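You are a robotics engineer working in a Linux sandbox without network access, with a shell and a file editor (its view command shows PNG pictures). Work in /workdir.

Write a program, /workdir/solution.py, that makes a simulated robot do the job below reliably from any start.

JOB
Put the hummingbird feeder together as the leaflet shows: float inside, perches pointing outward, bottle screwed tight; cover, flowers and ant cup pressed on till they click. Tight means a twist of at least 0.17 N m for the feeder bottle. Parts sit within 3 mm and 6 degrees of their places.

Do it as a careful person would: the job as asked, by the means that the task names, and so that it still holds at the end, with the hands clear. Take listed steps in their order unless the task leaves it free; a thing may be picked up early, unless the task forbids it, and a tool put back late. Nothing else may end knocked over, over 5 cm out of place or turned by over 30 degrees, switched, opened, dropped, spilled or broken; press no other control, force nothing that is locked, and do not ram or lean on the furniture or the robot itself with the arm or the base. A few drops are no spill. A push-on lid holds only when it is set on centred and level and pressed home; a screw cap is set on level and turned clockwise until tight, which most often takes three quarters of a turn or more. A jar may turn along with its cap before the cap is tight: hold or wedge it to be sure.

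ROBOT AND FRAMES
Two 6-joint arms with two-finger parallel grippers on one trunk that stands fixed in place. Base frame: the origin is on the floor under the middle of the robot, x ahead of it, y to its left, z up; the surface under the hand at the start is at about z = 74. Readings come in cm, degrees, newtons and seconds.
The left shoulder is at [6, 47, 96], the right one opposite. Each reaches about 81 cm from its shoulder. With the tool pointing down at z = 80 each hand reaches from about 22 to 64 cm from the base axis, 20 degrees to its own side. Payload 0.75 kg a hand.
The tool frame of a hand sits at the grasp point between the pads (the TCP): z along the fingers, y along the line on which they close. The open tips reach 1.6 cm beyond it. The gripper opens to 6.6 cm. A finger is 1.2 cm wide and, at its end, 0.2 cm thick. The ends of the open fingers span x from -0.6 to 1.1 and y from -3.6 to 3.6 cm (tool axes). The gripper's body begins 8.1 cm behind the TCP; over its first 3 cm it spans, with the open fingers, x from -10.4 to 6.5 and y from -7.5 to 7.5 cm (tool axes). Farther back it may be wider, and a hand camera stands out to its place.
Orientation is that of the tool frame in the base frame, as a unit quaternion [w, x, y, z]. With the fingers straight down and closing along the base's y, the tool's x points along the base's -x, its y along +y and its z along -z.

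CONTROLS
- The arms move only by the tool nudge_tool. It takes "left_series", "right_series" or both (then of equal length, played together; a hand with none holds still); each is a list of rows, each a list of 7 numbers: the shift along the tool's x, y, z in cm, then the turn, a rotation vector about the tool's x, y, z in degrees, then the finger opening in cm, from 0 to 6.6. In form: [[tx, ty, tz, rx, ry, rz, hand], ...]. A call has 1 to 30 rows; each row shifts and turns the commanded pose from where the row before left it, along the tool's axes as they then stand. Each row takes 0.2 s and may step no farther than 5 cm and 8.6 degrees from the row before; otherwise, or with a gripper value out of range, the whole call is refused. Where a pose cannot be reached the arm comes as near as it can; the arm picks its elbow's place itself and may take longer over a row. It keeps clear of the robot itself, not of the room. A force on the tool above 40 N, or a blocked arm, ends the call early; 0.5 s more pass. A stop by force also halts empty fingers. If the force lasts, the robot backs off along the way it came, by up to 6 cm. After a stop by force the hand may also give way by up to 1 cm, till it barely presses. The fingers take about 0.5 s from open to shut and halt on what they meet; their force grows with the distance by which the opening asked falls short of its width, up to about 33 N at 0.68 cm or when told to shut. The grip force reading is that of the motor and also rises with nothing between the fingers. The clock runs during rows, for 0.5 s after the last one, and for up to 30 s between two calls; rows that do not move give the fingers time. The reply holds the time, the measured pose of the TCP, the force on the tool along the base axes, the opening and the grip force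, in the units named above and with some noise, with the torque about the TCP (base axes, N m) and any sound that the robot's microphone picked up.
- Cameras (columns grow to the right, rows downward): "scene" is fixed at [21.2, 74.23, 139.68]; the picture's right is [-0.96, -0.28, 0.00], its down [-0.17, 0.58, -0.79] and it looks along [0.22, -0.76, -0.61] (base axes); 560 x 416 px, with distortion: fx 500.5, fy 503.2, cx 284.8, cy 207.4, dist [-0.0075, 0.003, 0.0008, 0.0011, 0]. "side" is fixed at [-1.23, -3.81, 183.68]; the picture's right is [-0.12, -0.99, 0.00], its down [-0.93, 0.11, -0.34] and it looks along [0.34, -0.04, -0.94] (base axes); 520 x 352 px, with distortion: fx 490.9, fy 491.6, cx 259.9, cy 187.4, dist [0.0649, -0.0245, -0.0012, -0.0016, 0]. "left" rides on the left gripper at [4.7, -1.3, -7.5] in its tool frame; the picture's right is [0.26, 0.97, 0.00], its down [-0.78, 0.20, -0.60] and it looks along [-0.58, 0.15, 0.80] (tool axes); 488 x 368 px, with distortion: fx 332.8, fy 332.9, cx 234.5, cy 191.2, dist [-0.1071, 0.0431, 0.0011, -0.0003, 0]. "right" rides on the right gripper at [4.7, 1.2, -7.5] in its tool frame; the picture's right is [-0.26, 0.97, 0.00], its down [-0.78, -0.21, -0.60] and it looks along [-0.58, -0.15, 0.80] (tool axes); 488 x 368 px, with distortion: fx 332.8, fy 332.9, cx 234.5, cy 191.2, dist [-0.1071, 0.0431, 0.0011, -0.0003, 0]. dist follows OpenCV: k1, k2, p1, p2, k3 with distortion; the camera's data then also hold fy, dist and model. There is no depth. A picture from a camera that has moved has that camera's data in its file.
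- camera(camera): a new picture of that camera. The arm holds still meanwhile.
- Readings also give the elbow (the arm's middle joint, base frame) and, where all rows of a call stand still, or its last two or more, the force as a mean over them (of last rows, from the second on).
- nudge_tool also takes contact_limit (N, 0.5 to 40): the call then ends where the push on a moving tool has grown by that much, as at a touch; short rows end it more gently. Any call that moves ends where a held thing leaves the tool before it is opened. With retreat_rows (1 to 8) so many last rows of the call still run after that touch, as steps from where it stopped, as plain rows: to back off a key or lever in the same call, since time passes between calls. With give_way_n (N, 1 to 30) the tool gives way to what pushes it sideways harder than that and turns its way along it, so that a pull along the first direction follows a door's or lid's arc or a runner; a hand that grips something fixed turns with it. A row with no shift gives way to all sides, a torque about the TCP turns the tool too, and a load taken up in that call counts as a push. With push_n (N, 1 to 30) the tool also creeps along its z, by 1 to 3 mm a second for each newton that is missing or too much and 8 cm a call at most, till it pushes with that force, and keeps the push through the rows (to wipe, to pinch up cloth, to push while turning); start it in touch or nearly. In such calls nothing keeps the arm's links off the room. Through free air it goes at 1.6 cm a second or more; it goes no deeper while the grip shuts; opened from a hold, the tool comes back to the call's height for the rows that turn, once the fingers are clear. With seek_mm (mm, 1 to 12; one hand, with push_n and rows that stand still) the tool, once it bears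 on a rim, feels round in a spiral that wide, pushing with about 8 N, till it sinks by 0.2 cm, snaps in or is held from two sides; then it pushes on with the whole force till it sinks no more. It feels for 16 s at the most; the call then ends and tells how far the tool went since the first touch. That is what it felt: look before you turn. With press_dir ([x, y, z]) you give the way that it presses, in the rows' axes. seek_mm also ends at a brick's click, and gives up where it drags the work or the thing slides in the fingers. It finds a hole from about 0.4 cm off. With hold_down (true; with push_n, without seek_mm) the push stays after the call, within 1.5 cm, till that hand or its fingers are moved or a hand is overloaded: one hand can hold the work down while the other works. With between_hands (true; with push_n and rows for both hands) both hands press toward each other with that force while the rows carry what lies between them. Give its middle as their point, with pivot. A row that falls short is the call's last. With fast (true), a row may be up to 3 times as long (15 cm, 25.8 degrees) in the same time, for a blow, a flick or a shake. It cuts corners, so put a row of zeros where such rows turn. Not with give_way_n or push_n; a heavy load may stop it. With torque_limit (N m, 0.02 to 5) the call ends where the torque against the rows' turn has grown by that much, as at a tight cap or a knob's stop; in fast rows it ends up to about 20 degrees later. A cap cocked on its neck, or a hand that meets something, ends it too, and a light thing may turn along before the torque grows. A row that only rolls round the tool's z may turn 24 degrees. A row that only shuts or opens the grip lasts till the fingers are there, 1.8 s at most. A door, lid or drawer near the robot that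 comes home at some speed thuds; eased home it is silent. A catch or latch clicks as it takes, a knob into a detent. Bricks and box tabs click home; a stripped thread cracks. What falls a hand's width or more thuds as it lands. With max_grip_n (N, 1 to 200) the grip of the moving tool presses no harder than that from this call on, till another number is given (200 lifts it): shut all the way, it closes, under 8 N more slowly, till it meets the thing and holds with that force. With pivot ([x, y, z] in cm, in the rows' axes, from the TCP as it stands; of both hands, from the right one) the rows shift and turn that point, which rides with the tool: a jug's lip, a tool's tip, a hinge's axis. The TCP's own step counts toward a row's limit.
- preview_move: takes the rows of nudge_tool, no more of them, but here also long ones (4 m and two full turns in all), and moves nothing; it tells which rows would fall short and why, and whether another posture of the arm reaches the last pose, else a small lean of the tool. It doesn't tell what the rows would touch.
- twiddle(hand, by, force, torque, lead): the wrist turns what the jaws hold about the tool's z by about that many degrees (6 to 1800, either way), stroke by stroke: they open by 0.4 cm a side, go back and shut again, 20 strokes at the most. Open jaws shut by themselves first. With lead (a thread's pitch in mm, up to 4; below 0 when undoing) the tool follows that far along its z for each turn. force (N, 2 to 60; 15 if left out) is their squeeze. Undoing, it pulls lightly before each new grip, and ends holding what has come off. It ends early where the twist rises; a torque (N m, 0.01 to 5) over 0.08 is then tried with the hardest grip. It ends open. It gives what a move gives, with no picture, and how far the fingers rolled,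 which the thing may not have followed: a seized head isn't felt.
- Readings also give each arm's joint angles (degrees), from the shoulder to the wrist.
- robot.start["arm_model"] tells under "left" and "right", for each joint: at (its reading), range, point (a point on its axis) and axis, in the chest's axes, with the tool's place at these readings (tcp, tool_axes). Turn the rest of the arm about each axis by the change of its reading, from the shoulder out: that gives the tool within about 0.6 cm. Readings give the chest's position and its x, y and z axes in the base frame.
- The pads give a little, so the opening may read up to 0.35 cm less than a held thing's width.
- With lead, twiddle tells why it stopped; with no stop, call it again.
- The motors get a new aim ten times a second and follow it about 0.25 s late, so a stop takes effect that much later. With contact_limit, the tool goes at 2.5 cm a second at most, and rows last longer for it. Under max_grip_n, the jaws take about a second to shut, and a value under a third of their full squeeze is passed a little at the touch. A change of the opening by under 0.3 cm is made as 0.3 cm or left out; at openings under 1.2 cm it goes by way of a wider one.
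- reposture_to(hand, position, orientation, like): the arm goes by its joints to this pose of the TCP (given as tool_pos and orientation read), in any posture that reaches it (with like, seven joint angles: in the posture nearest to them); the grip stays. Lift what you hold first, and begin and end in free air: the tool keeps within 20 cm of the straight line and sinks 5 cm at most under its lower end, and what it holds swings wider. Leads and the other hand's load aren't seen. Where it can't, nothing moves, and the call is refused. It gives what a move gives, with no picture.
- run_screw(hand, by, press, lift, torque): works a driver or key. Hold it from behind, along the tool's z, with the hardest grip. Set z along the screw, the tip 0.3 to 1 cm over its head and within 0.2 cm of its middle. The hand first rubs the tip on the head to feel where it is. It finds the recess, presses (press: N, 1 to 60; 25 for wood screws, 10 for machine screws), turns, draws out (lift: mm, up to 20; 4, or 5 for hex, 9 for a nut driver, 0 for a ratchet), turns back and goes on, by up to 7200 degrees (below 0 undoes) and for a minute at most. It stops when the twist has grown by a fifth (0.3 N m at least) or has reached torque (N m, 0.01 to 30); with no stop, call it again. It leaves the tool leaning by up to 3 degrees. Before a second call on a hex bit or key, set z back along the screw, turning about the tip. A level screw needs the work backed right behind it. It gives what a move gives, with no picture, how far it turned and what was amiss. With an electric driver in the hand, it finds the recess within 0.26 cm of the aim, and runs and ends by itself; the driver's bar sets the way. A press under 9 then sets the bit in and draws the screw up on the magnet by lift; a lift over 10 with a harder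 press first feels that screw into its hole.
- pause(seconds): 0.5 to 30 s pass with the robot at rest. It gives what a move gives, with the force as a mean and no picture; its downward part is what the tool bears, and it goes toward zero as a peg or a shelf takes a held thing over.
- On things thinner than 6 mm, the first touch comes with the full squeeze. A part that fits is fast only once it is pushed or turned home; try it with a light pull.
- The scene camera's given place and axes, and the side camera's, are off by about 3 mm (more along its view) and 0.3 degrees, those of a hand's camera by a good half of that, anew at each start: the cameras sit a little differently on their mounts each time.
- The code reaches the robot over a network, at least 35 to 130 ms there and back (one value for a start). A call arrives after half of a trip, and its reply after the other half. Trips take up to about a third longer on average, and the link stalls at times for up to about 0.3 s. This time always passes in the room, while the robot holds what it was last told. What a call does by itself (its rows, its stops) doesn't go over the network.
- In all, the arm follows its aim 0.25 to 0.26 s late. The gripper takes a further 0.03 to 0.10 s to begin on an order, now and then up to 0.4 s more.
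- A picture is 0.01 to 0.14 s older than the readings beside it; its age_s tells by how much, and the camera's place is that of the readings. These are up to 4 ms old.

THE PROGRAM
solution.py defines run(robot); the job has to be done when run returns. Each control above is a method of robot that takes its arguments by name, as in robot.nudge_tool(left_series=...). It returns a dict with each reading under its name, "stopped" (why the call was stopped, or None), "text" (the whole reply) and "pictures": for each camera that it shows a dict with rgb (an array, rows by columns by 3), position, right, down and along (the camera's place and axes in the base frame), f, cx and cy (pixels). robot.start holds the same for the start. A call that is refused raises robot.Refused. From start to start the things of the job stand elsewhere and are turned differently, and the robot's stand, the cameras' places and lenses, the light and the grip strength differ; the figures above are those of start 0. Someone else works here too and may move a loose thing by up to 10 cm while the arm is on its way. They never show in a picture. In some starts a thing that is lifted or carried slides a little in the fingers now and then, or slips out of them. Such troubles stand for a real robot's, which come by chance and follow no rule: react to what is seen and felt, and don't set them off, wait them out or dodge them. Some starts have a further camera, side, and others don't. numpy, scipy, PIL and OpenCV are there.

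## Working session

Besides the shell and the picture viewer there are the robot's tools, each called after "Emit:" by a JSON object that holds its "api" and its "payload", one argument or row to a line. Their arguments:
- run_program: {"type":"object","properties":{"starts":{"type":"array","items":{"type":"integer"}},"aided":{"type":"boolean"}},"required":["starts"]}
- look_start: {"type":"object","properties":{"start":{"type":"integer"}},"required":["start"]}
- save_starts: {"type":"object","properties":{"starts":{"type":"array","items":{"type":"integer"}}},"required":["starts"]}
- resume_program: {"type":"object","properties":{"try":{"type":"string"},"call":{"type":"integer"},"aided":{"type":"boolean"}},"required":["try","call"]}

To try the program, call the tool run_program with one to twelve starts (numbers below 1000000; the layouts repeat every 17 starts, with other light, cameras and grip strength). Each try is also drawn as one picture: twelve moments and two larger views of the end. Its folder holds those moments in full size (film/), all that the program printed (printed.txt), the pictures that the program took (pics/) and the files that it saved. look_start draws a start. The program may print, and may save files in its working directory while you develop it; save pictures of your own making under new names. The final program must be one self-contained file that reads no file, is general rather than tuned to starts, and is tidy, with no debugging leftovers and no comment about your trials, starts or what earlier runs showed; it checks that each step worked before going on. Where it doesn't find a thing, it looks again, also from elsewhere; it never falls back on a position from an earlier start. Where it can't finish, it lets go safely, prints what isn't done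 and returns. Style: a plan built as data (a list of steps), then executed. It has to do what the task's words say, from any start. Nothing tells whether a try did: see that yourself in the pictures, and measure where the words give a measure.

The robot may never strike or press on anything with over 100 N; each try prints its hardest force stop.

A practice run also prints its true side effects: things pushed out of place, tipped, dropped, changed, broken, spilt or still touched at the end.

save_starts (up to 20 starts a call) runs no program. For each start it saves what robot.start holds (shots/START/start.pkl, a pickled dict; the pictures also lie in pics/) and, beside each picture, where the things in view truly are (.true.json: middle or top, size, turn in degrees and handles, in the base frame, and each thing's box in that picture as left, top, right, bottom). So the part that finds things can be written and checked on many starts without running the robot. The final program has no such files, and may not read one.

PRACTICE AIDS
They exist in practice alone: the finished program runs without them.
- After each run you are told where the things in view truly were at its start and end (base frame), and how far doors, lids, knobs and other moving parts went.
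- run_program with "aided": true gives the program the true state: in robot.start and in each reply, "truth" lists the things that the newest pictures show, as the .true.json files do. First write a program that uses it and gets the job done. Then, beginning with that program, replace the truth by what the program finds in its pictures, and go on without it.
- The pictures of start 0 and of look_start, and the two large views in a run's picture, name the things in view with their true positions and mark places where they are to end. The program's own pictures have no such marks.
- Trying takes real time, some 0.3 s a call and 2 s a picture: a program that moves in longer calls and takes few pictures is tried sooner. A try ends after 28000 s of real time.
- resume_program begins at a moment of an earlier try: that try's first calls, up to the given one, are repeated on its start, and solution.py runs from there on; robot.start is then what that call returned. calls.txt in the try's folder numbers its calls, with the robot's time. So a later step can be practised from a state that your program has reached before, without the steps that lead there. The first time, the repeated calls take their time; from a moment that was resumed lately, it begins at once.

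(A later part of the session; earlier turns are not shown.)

```bash
cd /workdir && cat src/30_vision.py src/35_recognition.py src/40_calibration.py
```

```text
# ---------------------------------------------------------------- pictures

CONTRAST = {'red': (1, -0.6, -0.4), 'pink': (1, -0.6, -0.4), 'green': (-0.8, 0.7, -0.2), 'yellow': (0.5, 0.5, -1),
            'tan': (1, 0, -1), 'white': (1 / 3, 1 / 3, 1 / 3), 'dark': (-1 / 3, -1 / 3, -1 / 3)}
RESTING = np.array([1.5, 1.5, 0.03, 0.2, 0.2, 15])
KNOWN = np.array([1.5, 1.5, 0.08, 1, 1, 15])
LOOSE = np.array([1.5, 1.5, 1.5, 8, 8, 15])
LEVEL = np.array([0.4, 0.4, 0.08, 0.15, 0.15, 2])
SEATED = np.array([0.06, 0.06, 0.06, 1, 1, 2])
HELD = np.array([0.1, 0.1, 0.1, 1.5, 1.5, 2])
SLID = np.array([0.4, 0.1, 0.4, 2, 6, 2])


def has_colour(pixels, colour):
    red, green, blue = np.moveaxis(pixels, -1, 0)
    level = np.maximum(np.maximum(red, green), blue) + 12
    warm, cool = (red - green) / level, (green - blue) / level
    if colour == 'red':
        return (warm > 0.3) & (cool < 0.15)
    if colour == 'pink':
        return (warm > 0.06) & (cool < 0.06) | (level > 250)
    if colour == 'green':
        return (cool - warm > 0.2) & (warm < -0.08) & (cool > 0.03)
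    if colour == 'yellow':
        return (warm > 0) & (warm < 0.42) & (cool > 0.36)
    if colour == 'tan':
        return (warm > 0) & (warm + cool > 0.2) & (cool > 0.1) & (cool < 0.42)
    return (np.abs(warm) < 0.13) & (np.abs(cool) < 0.13) & (np.abs(warm + cool) < 0.22)


def sample(image, spots):
    spots = spots.astype(np.float32)
    return cv2.remap(image, spots[..., 0], spots[..., 1], cv2.INTER_LINEAR, borderMode=cv2.BORDER_REPLICATE)


def project(lens, points):
    """Pixels of points given in the camera's frame."""
    return points[..., :2] / np.maximum(points[..., 2:], 0.5) * lens[[0, 1], [0, 1]] + lens[:2, 2]


def silhouette(lens, size, pose, solids):
    """The pixels covered by solids that have this pose in the camera's frame."""
    mask = np.zeros(size[::-1], np.uint8)
    for solid in solids:
        corners = np.clip(project(lens, apply(pose, solid)), -4000, 4000)
        cv2.fillConvexPoly(mask, cv2.convexHull(np.int32(np.round(corners * 16))), 1, shift=4)
    return mask


def grown(mask, pixels):
    return cv2.dilate(mask, cv2.getStructuringElement(cv2.MORPH_ELLIPSE, (2 * pixels + 1,) * 2))


def finger_mask(arm, gap):
    fingers = [np.vstack([finger(gap, side, z) for z in (PAD[2], -4.5, -6.2)]) for side in (-1, 1)]
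    bumps = [box((0, 2.6), side * (gap / 2 + np.array([0, 2.2])), (-6.2, -4.4)) for side in (-1, 1)]
    return grown(silhouette(arm.lens, arm.picture_size, inv(arm.eye), fingers + bumps), 5)


class View:
    """A picture of a hand camera, freed of distortion and colour cast."""

    def __init__(self, arm, data):
        self.arm, self.lens, self.size = arm, arm.lens, arm.picture_size
        camera = pose_from([data['right'], data['down'], data['along']], data['position'])
        self.q = arm.angles(camera @ inv(arm.mount))
        maps = cv2.initUndistortRectifyMap(self.lens, np.array(data['dist'], float), None, self.lens,
                                           tuple(map(int, self.size)), cv2.CV_32FC1)
        self.image = cv2.remap(cv2.GaussianBlur(data['rgb'] / arm.cast, (0, 0), 0.6), *maps, cv2.INTER_LINEAR)
        self.masks, self.blocked = {}, finger_mask(arm, arm.gap)
        self.blocked[:3] = self.blocked[-3:] = self.blocked[:, :3] = self.blocked[:, -3:] = 1

    @property
    def camera(self):
        return self.arm.tool(self.q) @ self.arm.eye

    def pixels(self, points):
        return project(self.lens, apply(inv(self.camera), points))

    def on_level(self, pixels, height):
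        """Where the rays through these pixels meet a level plane."""
        camera = self.camera
        rays = np.concatenate([pixels, np.ones_like(pixels[..., :1])], -1) @ inv(self.lens).T @ camera[:3, :3].T
        return origin(camera) + rays * ((height - camera[2, 3]) / np.minimum(rays[..., 2], -1e-3))[..., None]

    def coloured(self, colour):
        """The pixels of a colour; white is grey that is clearly brighter than the table round it."""
        if colour not in self.masks:
            mask = has_colour(self.image, colour)
            if colour == 'white':
                light = self.image.mean(2)
                table = np.where(mask & (self.blocked == 0), light, np.nan)[::4, ::4]
                table = np.uint8(np.nan_to_num(table, nan=np.nanmedian(np.r_[table.ravel(), 60])).clip(0, 255))
                span = int(np.clip(1.1 * self.lens[0, 0] / (self.camera[2, 3] - TABLE), 8, 60))
                mask &= light > 1.25 * cv2.resize(cv2.medianBlur(table, 2 * span + 1), light.shape[::-1])
            self.masks[colour] = cv2.morphologyEx(np.uint8(mask), cv2.MORPH_OPEN, np.ones((3, 3), np.uint8))
        return self.masks[colour]

    def covered(self, pose, solids):
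        return silhouette(self.lens, self.size, inv(self.camera) @ pose, solids)

    def hiding(self, things, margin=3):
        """The pixels taken up by the fingers and these things."""
        mask = np.zeros_like(self.blocked)
        for thing in things:
            mask |= self.covered(thing.pose, thing.kind.bulk.solids)
        return grown(mask, margin) | self.blocked

    def outline(self, pose, solids):
        """Points along the outline of the solids, in the camera's frame, with their outward normals in the picture."""
        pose, points, normals = inv(self.camera) @ pose, [], []
        for solid in solids:
            corners = apply(pose, solid)
            pixels = project(self.lens, corners)
            order = cv2.convexHull(pixels.astype(np.float32), returnPoints=False).ravel()
            order = np.r_[order, order[0]]
            sides = np.diff(pixels[order], axis=0)
            lengths = np.r_[0, np.cumsum(norm(sides))]
            marks = np.arange(1, lengths[-1], max(2.5, lengths[-1] / 400))
            points.append(np.transpose([np.interp(marks, lengths, values) for values in corners[order].T]))
            normals.append(unit(sides[:, ::-1] * [1, -1])[np.searchsorted(lengths, marks) - 1])
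        points, normals = np.vstack(points), np.vstack(normals)
        if not len(points):
            return points, normals
        beyond = (project(self.lens, points) + 2 * normals)[:, None]
        keep = sample(silhouette(self.lens, self.size, pose, solids), beyond)[:, 0] == 0
        return points[keep], normals[keep]

    def edges(self, pixels, normals, colour, reach):
        """How far outward from each pixel the colour ends, and whether such an edge is there."""
        steps = np.arange(-reach - 3, reach + 3.1, 0.5)
        strip = sample(self.image, pixels[:, None] + normals[:, None] * steps[:, None])
        level = strip @ np.float32(CONTRAST[colour])
        drop = level[:, 4:-8] - level[:, 8:-4]
        if colour == 'dark':
            drop *= level[:, 2:-10] > 0.65 * level[:, 10:-2]
        elif colour != 'white':
            inside = has_colour(strip, colour)
            shaded = inside | (strip.max(-1) < 12)
            drop *= (shaded[:, 2:-10] | shaded[:, 4:-8]) & ~(inside[:, 10:-2] & inside[:, 12:])
        steps = steps[6:-6]
        best = np.clip((drop * np.exp(-0.5 * (steps / reach) ** 2)).argmax(1), 1, len(steps) - 2)
        rows = np.arange(len(best))
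        before, at, after = (np.abs(level[rows, best + k + 5] - level[rows, best + k + 7]) for k in (-1, 0, 1))
        fine = np.clip(0.5 * (before - after) / np.minimum(before - 2 * at + after, -1e-6), -1.5, 1.5)
        return steps[best] + 0.5 * fine, drop[rows, best] > 3

    def misfit(self, kind, pose, hidden, reach):
        """The picture's edges against a model: how they move with its pose, their offsets and which were found."""
        camera, result = self.camera, [np.zeros((0, 8))]
        for colour, solids in ((kind.colour, kind.solids), *kind.patches.items()):
            points, normals = self.outline(pose, solids)
            if not len(points) or colour == 'dark' and axis_of(pose) @ unit(origin(camera) - origin(pose)) < 0.3:
                continue
            pixels = project(self.lens, points)
            offsets, found = self.edges(pixels, normals, colour, reach)
            free = sample(hidden, np.stack([pixels, pixels + normals * (offsets * found)[:, None]], 1)).max(1) == 0
            slope = np.c_[normals, -(normals * points[:, :2]).sum(1) / points[:, 2]] * self.lens[0, 0] / points[:, 2:]
            slope = slope @ camera[:3, :3].T
            lever = np.radians(np.cross(apply(camera, points) - origin(pose), slope))
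            result.append(np.c_[slope, lever, offsets, found][free])
        return np.vstack(result)


@dataclass
class Match:
    """A fitted pose, how firmly the edges fix it, and the share and number of edge points that agree."""
    pose: np.ndarray
    firmness: np.ndarray
    share: float
    points: int
    score: float = 0.0


def fit(sights, kind, pose, spread, reaches=(8, 5, 3, 2, 2), axes=np.eye(3), worth=np.inf):
    """Fits a model to the edges in (view, hidden pixels) pairs.

    `spread` tells how far it may stray along and about the `axes`; the edges count as `worth` points at the most.
    """
    start, both = pose, np.kron(np.eye(2), axes)
    prior = both @ np.diag(1 / np.square(spread)) @ both.T
    for reach in reaches:
        rows = np.vstack([view.misfit(kind, pose, hidden, reach) for view, hidden in sights])
        slopes, offsets, found, step = rows[:, :6], rows[:, 6], rows[:, 7], np.zeros(6)
        for _ in range(4):
            weights = found / (1 + ((offsets - slopes @ step) / max(reach / 3, 0.6)) ** 2) / max(reach / 3, 1) ** 2
            weights *= min(1, worth / (found.sum() + 1))
            firmness = (slopes.T * weights) @ slopes
            step = np.linalg.solve(firmness + prior, (slopes.T * weights) @ offsets - prior @ twist_to(start, pose))
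        pose = twisted(pose, step)
    agree = int((found * (np.abs(offsets - slopes @ step) < 1.2)).sum())
    return Match(pose, firmness, agree / max(len(rows), 1), agree)


def remove_cast(arm, views):
    """Balances a camera's colours so that the table in front of the robot is grey."""
    spots = grid(np.arange(32, 48), np.arange(-40, 50), [TABLE])[:, None]
    pixels = np.vstack([sample(view.image, view.pixels(spots))[sample(view.blocked, view.pixels(spots)) == 0]
                        for view in views]) + 1
    cast = np.median(pixels / pixels.mean(1, keepdims=True), axis=0)
    arm.cast = arm.cast * cast
    for view in views:
        view.image /= cast
# ---------------------------------------------------------------- recognition

ANY_TURN = shift(np.zeros((900, 3)))
ANY_TURN[:, :3, :3] = Rotation.random(900, random_state=1).as_matrix()


def filled(mask):
    contours, _ = cv2.findContours(mask, cv2.RETR_EXTERNAL, cv2.CHAIN_APPROX_SIMPLE)
    return cv2.drawContours(mask.copy(), contours, -1, 1, cv2.FILLED)


def blobs(view, colour, hidden):
    """Connected patches of a colour, as masks."""
    mask = view.coloured(colour) & (1 - hidden)
    count, labels = cv2.connectedComponents(grown(mask, 4 if colour == 'green' else 1))
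    areas = np.bincount(labels[mask > 0], minlength=count)
    return [filled(mask & (labels == label)) for label in np.flatnonzero(areas > 40)]


def middle(mask):
    moments = cv2.moments(mask)
    return np.array([moments['m10'], moments['m01']]) / max(moments['m00'], 1e-9)


def overlap(a, b, hidden):
    return np.count_nonzero(a & b & (1 - hidden)) / max(np.count_nonzero((a | b) & (1 - hidden)), 1)


def on_table(kind, poses):
    """The poses raised or lowered till the part touches the table."""
    return shift(np.multiply.outer(TABLE - apply(poses, kind.bulk.points)[..., 2].min(-1), Z)) @ poses


def levelled(pose):
    """The pose turned the shortest way till its axis is upright."""
    return aligned(pose, axis_of(pose), Z)


def spun_like(kind, pose, before):
    """Of the poses that look the same, the one most like an earlier one; a round part lies with its y level."""
    spins = pose @ about_z(kind.symmetry or 720)
    if not kind.symmetry and abs(pose[2, 2]) < 0.8:
        return spins[spins[:, 2, 0].argmin()]
    return spins[norm(twist_to(spins, before)[:, 3:]).argmin()]


def resting_turns(kind):
    """The ways in which a part can lie on the table, in steps of yaw."""
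    turns = []
    for rest in kind.rests:
        level = abs(rest[2, 2]) > 0.99
        span = 360 if not level else 360 / kind.symmetry if kind.symmetry and kind is not COVER else 1
        turns.append(turn(Z, np.arange(0, span, 15)) @ rest)
    return np.concatenate(turns)


def guesses(view, kind, blob, hidden, turns):
    """The few poses on the table, out of these turns, whose silhouettes lie best over the blob."""
    centre, eye = middle(blob), inv(view.camera)
    turns = on_table(kind, turns)
    centres = apply(turns, kind.looks.centre)[:, 0]
    distance = norm(view.on_level(centre, centres[0, 2]) - origin(view.camera))
    zoom = 24 * distance / (kind.looks.radius * view.lens[0, 0])
    window = np.c_[zoom * np.eye(2), 40 - zoom * centre]
    lens, size = window @ view.lens, np.array([80, 80])
    blob = cv2.warpAffine(blob, window, (80, 80))
    hidden = cv2.warpAffine(hidden, window, (80, 80), borderValue=1)
    aims = np.tile(centre, (len(turns), 1))
    for _ in range(3):
        poses = shift(view.on_level(aims, centres[:, 2]) - centres) @ turns
        shapes = [silhouette(lens, size, eye @ pose, kind.solids) & (1 - hidden) for pose in poses]
        aims += [(middle(blob) - middle(shape)) / zoom * shape.any() for shape in shapes]
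    scores = np.array([overlap(shape, blob, hidden) for shape in shapes])
    return [poses[index] for index in np.argsort(-scores)[:3 + len(turns) // 150]
            if scores[index] > max(0.3, scores.max() - 0.12)]


def spun_to_holes(view, kind, pose):
    """The pose turned about its axis so that the part's holes lie on dark spots."""
    poses = pose @ turn(Z, np.arange(-45, 45))
    spots = view.pixels(apply(poses, np.mean(kind.patches['dark'], axis=1)))
    brightness = sample(view.image, spots).sum(-1)
    brightness = np.minimum(brightness / (np.median(brightness, axis=0) + 1), 1.1)
    return poses[np.where(sample(view.blocked, spots) == 0, brightness, 1).sum(1).argmin()]


def in_sight(view, kind, pose, hidden):
    """The share of a part's outline that is not hidden."""
    points, _ = view.outline(pose, kind.solids)
    return np.mean(sample(hidden, project(view.lens, points)[:, None]) == 0) if len(points) else 0.0


def refine(sights, kind, pose, spread):
    """Fits a part from a rough pose, and scores the result from 0 to 1 by its edges and its colour."""
    view = sights[-1][0]
    reach = int(np.clip(0.2 * kind.looks.radius * view.lens[0, 0] / norm(origin(pose) - origin(view.camera)), 3, 18))
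    match = fit(sights, kind, pose, spread, (reach, reach // 2 + 1, reach // 3 + 2, 3, 2))
    if kind is COVER:
        match = fit(sights, kind, spun_to_holes(view, kind, match.pose), spread, (3, 2))
    shapes = [view.covered(match.pose, kind.solids) for view, _ in sights]
    colours = [filled(view.coloured(kind.colour) & grown(shape, reach)) for (view, _), shape in zip(sights, shapes)]
    match.score = (match.share + overlap(np.vstack(shapes), np.vstack(colours), np.vstack([s[1] for s in sights]))) / 2
    match.score -= 0.03 * (match.pose[2, 2] < 0.5 and kind is not BOTTLE)
    return match


def best_of(matches):
    return max(matches, key=lambda match: match.score, default=Match(None, None, 0, 0))


def candidates(view, kind, hidden, allowed):
    """The blobs that are of the size of this kind of part and lie where `allowed` says."""
    found = []
    for blob in blobs(view, kind.colour, hidden):
        spot = view.on_level(middle(blob), TABLE + kind.looks.centre[2])
        size = np.sqrt(blob.sum() / np.pi) * norm(spot - origin(view.camera)) / view.lens[0, 0] / kind.looks.radius
        if 0.15 < size < 1.35 and allowed(spot):
            found.append(blob)
    return found


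def recognise(sights, kind, blob, spread=RESTING, turns=None):
    """The best match of a part to a blob of the last of the sights."""
    view, hidden = sights[-1]
    poses = guesses(view, kind, blob, hidden, resting_turns(kind) if turns is None else turns)
    return best_of(refine(sights, kind, pose, spread) for pose in poses)


# ---------------------------------------------------------------- the table seen from above

CELL = 0.4
MAP = grid(np.arange(12, 92, CELL), np.arange(-84, 84, CELL), [TABLE]).reshape(200, 420, 3)


def from_above(views, height, measure):
    """The mean of a measure of the pictures, laid out on a level plane over the table."""
    total = count = 0
    for view in views:
        pixels = view.pixels(MAP + height * Z)
        seen = sample(view.blocked, pixels) == 0
        total, count = total + seen * measure(sample(view.image, pixels)), count + seen
    return np.float32(total / np.maximum(count, 1))


def step_along(image, axis):
    return np.roll(image, -2, axis) - np.roll(image, 2, axis)


def find_table(views):
    """The lowest and the highest x and y of the table top, which is greyer than all round it."""
    def warmth(image):
        return (image[..., 0] - image[..., 2]) / (image.max(2) + 12)

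    xs, ys = MAP[:, 0, 0], MAP[0, :, 1]
    tint = from_above(views, 0, warmth)
    ahead = np.clip(step_along(tint, 0), -0.1, 0.1)[:, np.abs(ys) < 60].mean(1)
    aside = np.median(np.clip(step_along(tint, 1), -0.3, 0.3)[(xs > 30) & (xs < 66)], 0)
    near = np.where((xs > 16) & (xs < 42), ahead, 0)
    far, right, left = ahead * ((xs > 58) & (xs < 90)), aside * (np.abs(ys + 63.5) < 18.5), aside * (np.abs(ys - 63.5) < 18.5)
    return (np.array([xs[near.argmin()] if near.min() < -0.05 else 18, ys[right.argmin()] if right.min() < -0.05 else -80]),
            np.array([xs[far.argmax()] if far.max() > 0.02 else 90, ys[left.argmax()] if left.max() > 0.05 else 80]))


def find_leaflet(views, wall):
    """The leaflet's board, found by the step to white along its lower edge."""
    steps = from_above(views, 0.2, lambda image: np.clip(step_along(np.log(image.min(2) + 10), 0), -0.2, 0.5))
    steps[(MAP[..., 0] < 42) | (MAP[..., 0] > wall - 5)] = 0
    best, along = (-np.inf,), np.arange(-62, 63)
    for yaw in range(-24, 25):
        line = np.zeros((61, 125), np.float32)
        cells = np.int32(np.round(np.outer(along, turn(Z, yaw)[:2, 1]))) + [30, 62]
        line[cells[:, 0], cells[:, 1]] = np.where(np.abs(along) * CELL < 21, 1, -1)
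        score = cv2.filter2D(steps, -1, line, borderType=cv2.BORDER_CONSTANT)
        best = max(best, (score.max(), yaw, score.argmax()))
    foot = shift(MAP.reshape(-1, 3)[best[2]]) @ turn(Z, best[1])
    return fixture('leaflet', (-0.3, 2), (-21.7, 21.7), (0, 31), foot @ turn(Y, 29.7))


def find_blocks(views, parts, allowed):
    """The wooden blocks on the table, on which parts may lie."""
    tan = np.uint8(from_above(views, 1.7, lambda image: has_colour(image, 'tan')) > 0.55)
    tan, blocks = cv2.morphologyEx(tan, cv2.MORPH_OPEN, np.ones((3, 3))), []
    for contour in (contour for mask in (cv2.morphologyEx(tan, cv2.MORPH_CLOSE, np.ones((7, 7))), tan)
                    for contour in cv2.findContours(mask, cv2.RETR_EXTERNAL, cv2.CHAIN_APPROX_SIMPLE)[0]):
        centre, size, yaw = cv2.minAreaRect(np.float32(MAP[contour[:, 0, 1], contour[:, 0, 0], :2]))
        spot = np.array([*centre, TABLE])
        if min(size) > 2.5 and 5 < max(size) < 25 and allowed(spot) and all(block.distance(spot[None]) > 1 for block in blocks):
            pose = shift(spot) @ turn(Z, yaw + 90 * (size[1] > size[0]))
            sights = [(view, view.hiding(parts)) for view in views if in_sight(view, BLOCKS[2], pose, view.blocked) > 0.2]
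            tries = [(kind, pose @ shift(along * X)) for kind in BLOCKS[:2] for along in (-1.5, 0, 1.5)]
            if max(size) < 12:
                tries = [(BLOCKS[2], shift(ahead * X) @ pose @ turn(Z, yaw)) for ahead in (0, 2.5) for yaw in (0, 30, 60)]
            fits = [(kind, refine(sights, kind, start, RESTING)) for kind, start in tries if sights]
            kind, match = max(fits, key=lambda entry: entry[1].score, default=(None, best_of([])))
            if match.score > 0.45:
                blocks.append(Thing(kind, match.pose))
    return blocks
# ---------------------------------------------------------------- calibration

class Calibration:
    """Finds the arms' errors from sightings of things that rest level on the table.

    A stay is a thing's pose for as long as nothing moves it; all its sightings must agree.
    """
    LEVEL = np.diag(1 / np.array([50, 50, 0.03, 0.15, 0.15, 500]))
    NOISE = np.diag(np.square([0.02, 0.02, 0.03, 0.1, 0.1, 0.1]))

    def __init__(self, arms):
        self.arms, self.stays, self.sightings = arms, [], []

    def begin_stay(self, pose):
        self.stays.append(pose)

    def add(self, view, match):
        axes = np.kron(np.eye(2), view.camera[:3, :3])
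        scatter = axes.T @ np.linalg.inv(match.firmness + 1e-3 * np.eye(6)) @ axes + self.NOISE
        weight = np.linalg.inv(np.linalg.cholesky(scatter))
        self.sightings.append((view.arm, view.q, inv(view.camera) @ match.pose, weight, len(self.stays) - 1))
        for _ in range(4):
            self.improve()

    def improve(self):
        """One Gauss-Newton step on the errors of both arms and on all stays."""
        size = 30 + 6 * len(self.stays)
        normal, pull = np.zeros((size, size)), np.zeros(size)

        def demand(columns, slopes, misses):
            normal[np.ix_(columns, columns)] += slopes.T @ slopes
            pull[columns] -= slopes.T @ misses

        for index, arm in enumerate(self.arms):
            demand(15 * index + np.arange(15), np.diag(1 / CALIBRATION_SPREAD), arm.error / CALIBRATION_SPREAD)
        for index, stay in enumerate(self.stays):
            misses = np.r_[0, 0, stay[2, 3] - TABLE, np.degrees(np.cross(Z, axis_of(stay)))]
            demand(30 + 6 * index + np.arange(6), self.LEVEL, self.LEVEL @ misses)
        for arm, q, seen, weight, index in self.sightings:
            camera = arm.tool(q) @ arm.eye
            weight = weight @ np.kron(np.eye(2), camera[:3, :3].T)
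            misses = weight @ twist_to(self.stays[index], camera @ seen)
            slopes = weight @ np.c_[arm.error_effects(q, origin(camera @ seen)), -np.eye(6)]
            trust = 1 / np.sqrt(np.hypot(1, norm(misses) / 5))
            demand(np.r_[15 * self.arms.index(arm) + np.arange(15), 30 + 6 * index + np.arange(6)],
                   trust * slopes, trust * misses)
        step = np.linalg.solve(normal, pull)
        for index, arm in enumerate(self.arms):
            arm.error = arm.error + step[15 * index:15 * index + 15]
        self.stays = [twisted(stay, twist) for stay, twist in zip(self.stays, step[30:].reshape(-1, 6))]
```

```bash
cd /workdir && cat src/50_room.py src/60_scene.py
```

```text
# ---------------------------------------------------------------- the room and moving through it

class Room:
    """Everything the hands can run into, and safe ways between those things."""

    def __init__(self, robot):
        self.arms = [Arm(robot, 'left'), Arm(robot, 'right')]
        self.things = []
        self.furniture = [fixture('table', (-50, 150), (-150, 150), (0, TABLE)),
                          fixture('platform', (-30, 18.5), (-64, 64), (0, 83.6))]
        self.random = np.random.default_rng(0)

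    def load(self, arm):
        return [thing for thing in self.things if thing.is_on(arm)]

    def obstacles(self, *spared):
        return self.furniture + [thing for thing in self.things if not any(thing.is_on(one) for one in spared)]

    def load_points(self, root):
        """Points on a thing, or a hand's load, with all that is fixed to it, in the root's frame."""
        points = [apply(inv(root.pose) @ thing.pose, thing.kind.bulk.points[::1 + len(thing.kind.bulk.points) // 120])
                  for thing in self.things if thing.is_on(root)]
        return np.vstack([np.zeros((0, 3))] + points)

    @staticmethod
    def room_for(points, obstacles):
        """The least distance from each set of points to the obstacles."""
        return np.min([obstacle.distance(points).min(-1, initial=99) for obstacle in obstacles], 0)

    def clearance(self, arm, postures, gap, obstacles, load=np.zeros((0, 3))):
        """The free room round the arm in each posture; its bulky links count as a little larger."""
        frames = arm.chain(postures + arm.error[:6])
        forearm = np.moveaxis(np.linspace(origin(frames[2]), origin(frames[3]), 8), 0, -2)
        tips = apply(frames[-1], np.vstack([finger_points(round(gap, 1)), load]))
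        return np.minimum(self.room_for(tips, obstacles),
                          np.minimum(self.room_for(apply(frames[-1], HAND_BODY), obstacles) - 0.6,
                                     self.room_for(forearm, obstacles) - 5))

    def route(self, arm, goal):
        """Postures that lead to the goal: out of the tight spot, across as low as is safe, and in again."""
        obstacles, load = self.obstacles(arm), self.load_points(arm)
        ends = np.array([arm.q, goal])
        margin = min(1.3, *self.clearance(arm, ends, arm.gap, obstacles, load) - 0.15)
        tools = arm.tool(ends)
        inward = unit((arm.shoulder - origin(tools)) * [1, 1, 0])

        def free(a, b, margin):
            postures = np.linspace(a, b, int(np.abs(a - b) @ [0.7, 0.7, 0.6, 0.3, 0.3, 0.15]) + 2)
            return all(self.clearance(arm, part, arm.gap, obstacles, load).min() > margin
                       for part in (postures[2::4], postures) if len(part))

        @cache
        def via(end, rise, back):
            height = max(origin(tools)[:, 2].min() + rise - tools[end, 2, 3], 0)
            posture = arm.solve(shift(height * Z + back * inward[end]) @ tools[end]) if height or back else ends[end]
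            return posture if not np.isnan(posture).any() and free(ends[end], posture, margin) else None

        if norm(np.diff(origin(tools), axis=0))[0] < 8 and free(*ends, margin):
            return [goal]
        ways = grid((0, 1.5, 3, 5, 8, 12, 17, 23, 30), (0, 3, 8, 16), (0, 3, 8, 16))
        for wanted in (1.3, margin):
            for rise, out, back in ways[np.argsort(ways @ [1, 0.6, 0.6], kind='stable')]:
                first, second = via(0, rise, out), via(1, rise, back)
                if first is not None and second is not None and free(first, second, wanted):
                    return [first, first, second, second, goal]
        raise Trouble(f'the {arm.hand} arm has no free way')

    def go(self, arm, goal, tries=3):
        """Moves an arm to a posture; if it only stalls under its own weight, it sets off again."""
        path = self.route(arm, goal)
        try:
            arm.follow(path)
        except Trouble:
            if tries == 1 or 'blocked' not in str(arm.reply['stopped']) or norm(arm.force) > 12:
                raise
            self.go(arm, goal, tries - 1)

    def open_if_free(self, arm, gap, *spared):
        """Opens the fingers this far if there is room for them."""
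        if arm.gap < gap - 0.4 and self.clearance(arm, arm.q[None], gap, self.obstacles(*spared))[0] > 0.15:
            arm.grip(gap)

    def park(self, arm):
        goal = arm.solve(shift([30, 55 * arm.side, 102]) @ DOWN)
        if norm(arm.q - goal) > 6:
            self.go(arm, goal)

    def use(self, arm):
        """Gets the other arm out of the way."""
        self.park(next(other for other in self.arms if other is not arm))

    def best_view(self, arm, tools, points, cost):
        """The free posture, for one of these poses, that is cheapest and shows most of the points."""
        postures, hidden = arm.solve(tools), finger_mask(arm, arm.gap)
        for thing in self.load(arm):
            hidden |= silhouette(arm.lens, arm.picture_size, inv(arm.pose @ arm.eye) @ thing.pose, thing.kind.bulk.solids)
        hidden[:8] = hidden[-8:] = hidden[:, :8] = hidden[:, -8:] = 1
        cost = cost(postures) + 12 * sample(hidden, project(arm.lens, apply(inv(tools @ arm.eye), points))).mean(1)
        obstacles, load = self.obstacles(arm), self.load_points(arm)
        for chunk in np.array_split(np.argsort(cost)[:min(np.isfinite(cost).sum(), 600)], 30):
            free = chunk[self.clearance(arm, postures[chunk], arm.gap, obstacles, load) > 1.5]
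            if len(free):
                return postures[free[0]]
        raise Trouble(f'the {arm.hand} arm has nowhere to look from')

    def viewpoint(self, arm, points, distances, unlike=(), slant=45, past=()):
        """A posture from which the camera sees the points, `past` some tall things, other than the given postures."""
        count = 4000
        tools = rot(self.random.normal(0, 18, (count, 3)) * [1, 1, 0]) @ turn(Z, self.random.uniform(0, 360, count)) @ DOWN
        spots = np.c_[self.random.uniform(0.15, 0.85, (count, 2)) * arm.picture_size, np.ones(count)]
        rays = unit(np.einsum('nij,nj->ni', (tools @ arm.eye)[:, :3, :3], spots @ inv(arm.lens).T))
        places = points.mean(0) - rays * self.random.uniform(*distances, (count, 1))

        def cost(postures):
            novelty = norm((postures[:, None] - np.reshape(unlike, (-1, 6))) * [1, 1.5, 1.5, 1, 1, 0.5]).min(1, initial=90)
            sight_lines = points.mean(0) - rays[:, None] * np.arange(2, 20, 2)[:, None]
            blocked = sum(5 * (thing.distance(sight_lines).min(1) < 1.5) for thing in past)
            return blocked + np.maximum(angle_between(rays, -Z) - slant, 0) / 5 + norm(postures - arm.q) / 120 - novelty / 25

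        return self.best_view(arm, shift(places - origin(tools @ arm.eye)) @ tools, points, cost)

    def side_step(self, arm, pose, points):
        """A posture close to this pose of the tool, and hardly turned from it, from which the camera sees the points."""
        steps = self.random.normal(0, 1, (3000, 6)) * [4, 4, 4, 4, 4, 4] * self.random.uniform(0.2, 2, (3000, 1))
        return self.best_view(arm, twisted(pose, steps), points, lambda postures: norm(postures - arm.solve(pose)) / 7)

    def photograph(self, arm):
        return View(arm, arm.robot.camera(camera=arm.hand)['pictures'][arm.hand])
# ---------------------------------------------------------------- knowing where things are

FEEDER_MARKS = lathe((8.5, 1), (6, 2.6), sides=12)
SLIDES = twisted(shift(PAD), grid((-0.8, -0.4, 0, 0.4, 0.8), [0], (-0.4, 0, 0.4, 0.8), [0], (-30, -12, 0, 12, 30), [0])) @ shift(-PAD)


def marks_of(thing):
    """A few points spread over a thing."""
    points = thing.kind.looks.points
    return apply(thing.pose, points[::1 + len(points) // 40])


class Scene(Room):
    """The room together with the ways of finding things in it and of keeping track of them."""

    def __init__(self, robot):
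        super().__init__(robot)
        self.table = np.array([[18, -80], [90, 80]])
        self.leaflet = fixture('leaflet', (0, 1), (-1, 1), (0, 1), shift([200, 0, 0]))
        self.feeder = self.cover_seat = None

    def all_of(self, kind):
        return [thing for thing in self.things if thing.kind is kind]

    def mounted(self, kind):
        return [thing for thing in self.all_of(kind) if thing.holder is self.feeder]

    def loose(self, kind):
        return [thing for thing in self.all_of(kind) if thing.holder is None]

    def empty_seats(self, joint):
        """For each seat that is still empty, the poses in which a part may sit in it."""
        seats = self.cover_seat @ joint.seats if joint.on_cover else joint.seats
        return [self.feeder.pose @ seat @ about_z(joint.spins) for seat in seats
                if all(norm(origin(seat) - origin(part.place)) > 1 for part in self.mounted(joint.kind))]

    def tall_things(self, beside):
        return [bottle for bottle in self.all_of(BOTTLE) if not bottle.is_on(beside)]

    def on_table_top(self, spot):
        behind = apply(inv(self.leaflet.pose), spot)[0]
        return (spot[:2] > self.table[0]).all() and (spot[:2] < self.table[1]).all() and (behind[0] < 0 or abs(behind[1]) > 21)

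    def sight(self, view, thing):
        """A view with the pixels that tell nothing about this thing: what is before it or of its colour."""
        eye = origin(view.camera)

        def hides(other):
            if other is thing or other.kind in BLOCKS:
                return False
            if other.kind.colour == thing.kind.colour or (other.kind.colour, thing.kind.colour) == ('red', 'pink'):
                return True
            if thing.is_on(other) or thing.is_on(view.arm):
                return False
            return other.is_on(thing) or norm(other.centre - eye) < norm(thing.centre - eye)

        return view, view.hiding(filter(hides, self.things))

    def spotted(self, kind, views, known, spread=RESTING):
        """Matches of a kind to whatever the known things leave unexplained in the views, the surest first."""
        matches = []
        for view in views:
            hidden = view.hiding([thing for thing in known if thing.kind not in BLOCKS] + [self.leaflet], 5)
            for blob in candidates(view, kind, hidden, self.on_table_top):
                match = recognise([(view, hidden)], kind, blob, spread)
                if match.score > 0.5:
                    match.score *= min(1, 0.55 + 0.5 * in_sight(view, kind, match.pose, hidden))
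                    matches.append(match)
        return sorted(matches, key=lambda match: -match.score)

    def discover(self, kind, views):
        """Adds the parts of a kind that are still missing and that the views show."""
        for match in self.spotted(kind, views, self.things):
            thing = Thing(kind, match.pose)
            apart = all(other.distance(thing.centre[None]) > 0.4 * kind.looks.radius
                        for other in self.things if other.kind not in BLOCKS)
            if match.score > 0.45 and apart and len(self.all_of(kind)) < kind.count:
                thing.lost = match.score < 0.65 or thing.lies_oddly
                self.things.append(thing)

    # the first look round

    def sweep(self, arm, aside):
        """Pictures of an arm's half of the table from above."""
        side, views = arm.side, []
        near = [shift([24, (y + aside) * side, 99]) @ turn(Y, 14) for y in (58, 41, 23, 5)]
        far = [shift([42, (y + aside) * side, 100]) @ turn(Z, -side * yaw) @ turn(Y, -4)
               for y, yaw in ((8, 8), (25, 0), (41, 0), (58, 0))]
        self.use(arm)
        arm.grip(OPEN)
        for pose in near + far:
            self.go(arm, arm.solve(pose @ DOWN))
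            views.append(self.photograph(arm))
        return views

    def calibrate(self):
        """Looks at the base in many postures, which shows how the arms differ from their readings."""
        calibration, base = Calibration(self.arms), self.feeder
        for arm in self.arms[::-1]:
            self.use(arm)
            postures, used = [], 0
            while used < 8 and len(postures) < 13:
                postures.append(self.viewpoint(arm, apply(base.pose, FEEDER_MARKS), (23, 34), postures, slant=50))
                self.go(arm, postures[-1])
                view = self.photograph(arm)
                match = self.search(base, [(view, view.blocked)], LOOSE, LOOSE)
                if match.score > 0.7 and match.points > 100:
                    change = twist_to(base.pose, match.pose)
                    if not calibration.stays or norm(change[[0, 1, 5]] / [1, 1, 6]) > (1 if used > 1 else 5):
                        calibration.begin_stay(match.pose)
                    calibration.add(view, match)
                    base.pose, used = calibration.stays[-1], used + 1
            if used < 5:
                raise Trouble(f'the {arm.hand} camera does not see the base')

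    def survey(self):
        """Calibrates both arms and finds the furniture and all parts."""
        self.things, self.feeder, views = [], None, []
        self.furniture[2:] = [fixture('things', (18, 100), (-100, 100), (0, 88)),
                              fixture('leaflet', (0, 30), (-100, 100), (0, 31), shift([48, 0, TABLE]) @ turn(Y, 29.7))]
        for aside in (0, 8, 4):
            for arm in self.arms:
                views += self.sweep(arm, aside)
                remove_cast(arm, [view for view in views if view.arm is arm])
            if self.feeder is None:
                match = best_of(self.spotted(BASE, views, [], LOOSE))
                if match.score < 0.7:
                    continue
                self.feeder = Thing(BASE, on_table(BASE, levelled(match.pose)))
                self.things.append(self.feeder)
                self.calibrate()
                self.table = np.array(find_table(views))
                self.leaflet = find_leaflet(views, self.table[1, 0])
            for kind in PARTS[1:]:
                self.discover(kind, views)
            if all(len(self.all_of(kind)) == kind.count for kind in PARTS):
                break
        if self.feeder is None:
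            raise Trouble('the base is nowhere to be seen')
        self.things += find_blocks(views, self.things, self.on_table_top)
        (_, right), (far, left) = self.table
        self.furniture[2:] = [self.leaflet, fixture('wall', (far, 200), (-200, 200), (0, 200)),
                              fixture('ledge', (far - 7, 200), (-200, 200), (96, 200)),
                              fixture('neighbour', (0, 200), (-200, right), (0, 92)),
                              fixture('neighbour', (0, 200), (left, 200), (0, 92))]

    # looking again

    def search(self, thing, sights, near, anew):
        """The best match of a thing close to where it was or, failing that, in its neighbourhood."""
        kind, (view, hidden) = thing.kind, sights[-1]
        match = refine(sights, kind, thing.pose, near)
        if match.score < 0.8 or thing.lost and thing is not self.feeder:
            blobs_near = candidates(view, kind, hidden, lambda spot: norm((spot - thing.centre)[:2]) < 16 and self.on_table_top(spot))
            other = best_of(recognise(sights, kind, blob, anew) for blob in blobs_near)
            if max(match.score, other.score) < 0.75 and len(sights) > 1 and thing is not self.feeder:
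                turns = ANY_TURN if kind in (PERCH, FLOWER, FLOAT) else None
                odd = best_of(recognise(sights, kind, blob, LOOSE, turns) for blob in blobs_near)
                other = odd if odd.score > other.score + 0.05 else other
            match = other if other.score > match.score + 0.03 else match
        match.pose = spun_like(kind, match.pose, thing.pose)
        return match

    def locate(self, thing, views):
        """Updates a thing's pose from pictures; False if they do not show it."""
        if thing is self.feeder:
            thing.pose = on_table(BASE, levelled(thing.pose))
        match = self.search(thing, [self.sight(view, thing) for view in views], LEVEL if thing is self.feeder else KNOWN, RESTING)
        if match.score < 0.55 or match.points < (50 if thing is self.feeder else 25):
            return False
        thing.pose = match.pose
        return True

    def inspect(self, arm, thing):
        """Looks at a thing from near, and if it is gone, round about from higher up."""
        self.use(arm)
        if not self.load(arm):
            self.open_if_free(arm, OPEN)
        size, expected, postures, views = thing.kind.looks.radius, thing.centre, [], []
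        for attempt in range(8):
            points, distances = marks_of(thing), (13 + size, 18 + size)
            if attempt and not views:
                points, distances = thing.centre + lathe((5, 0), (11, 0), sides=12), (27, 36)
            postures.append(self.viewpoint(arm, points, distances, postures, 35, self.tall_things(thing)))
            self.go(arm, postures[-1])
            views = views[-1:] + [self.photograph(arm)]
            if self.locate(thing, views):
                plain = thing.kind is not PERCH and not thing.lies_oddly and norm(thing.centre - expected) < 1.5
                if len(views) > 1 or plain and not attempt:
                    thing.lost = False
                    return
            else:
                view, hidden = self.sight(views[-1], thing)
                unsure = candidates(view, thing.kind, hidden, lambda spot: norm(spot - thing.centre) < 3)
                views = [view] if unsure or self.locate(thing, [view]) else []
        if thing is not self.feeder:
            self.things.remove(thing)
        raise Trouble(f'the {thing.kind.name} is not where it was')

    def measure_held(self, view, thing):
        """Fits the part between the fingers: as it was or, if that suits the picture badly, as it may have slid."""
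        kind, tool, (_, hidden) = thing.kind, view.arm.pose, self.sight(view, thing)
        match = fit([(view, hidden)], kind, thing.pose, HELD, (8, 5, 3, 2), tool[:3, :3], worth=25)
        if match.share < 0.85:
            poses = tool @ SLIDES @ thing.place
            overlaps = [overlap(view.covered(pose, kind.solids), view.coloured(kind.colour), hidden) for pose in poses]
            slid = max((fit([(view, hidden)], kind, pose, SLID, (14, 9, 5, 3, 2), tool[:3, :3], worth=50)
                        for pose in (thing.pose, *poses[np.argsort(overlaps)[-2:]])), key=lambda match: match.share)
            if slid.share > max(match.share + 0.15, 0.6) and slid.points > 1.1 * match.points:
                match = slid
        if match.share > 0.35 and match.points >= 15:
            thing.pose = match.pose
        return match

    def sits(self, view, thing):
        """Whether a picture shows a part in the place where it has been put; None if that place is hidden."""
        view, hidden = self.sight(view, thing)
        if in_sight(view, thing.kind, thing.pose, hidden) > 0.3:
            return refine([(view, hidden)], thing.kind, thing.pose, SEATED).score > 0.55
```

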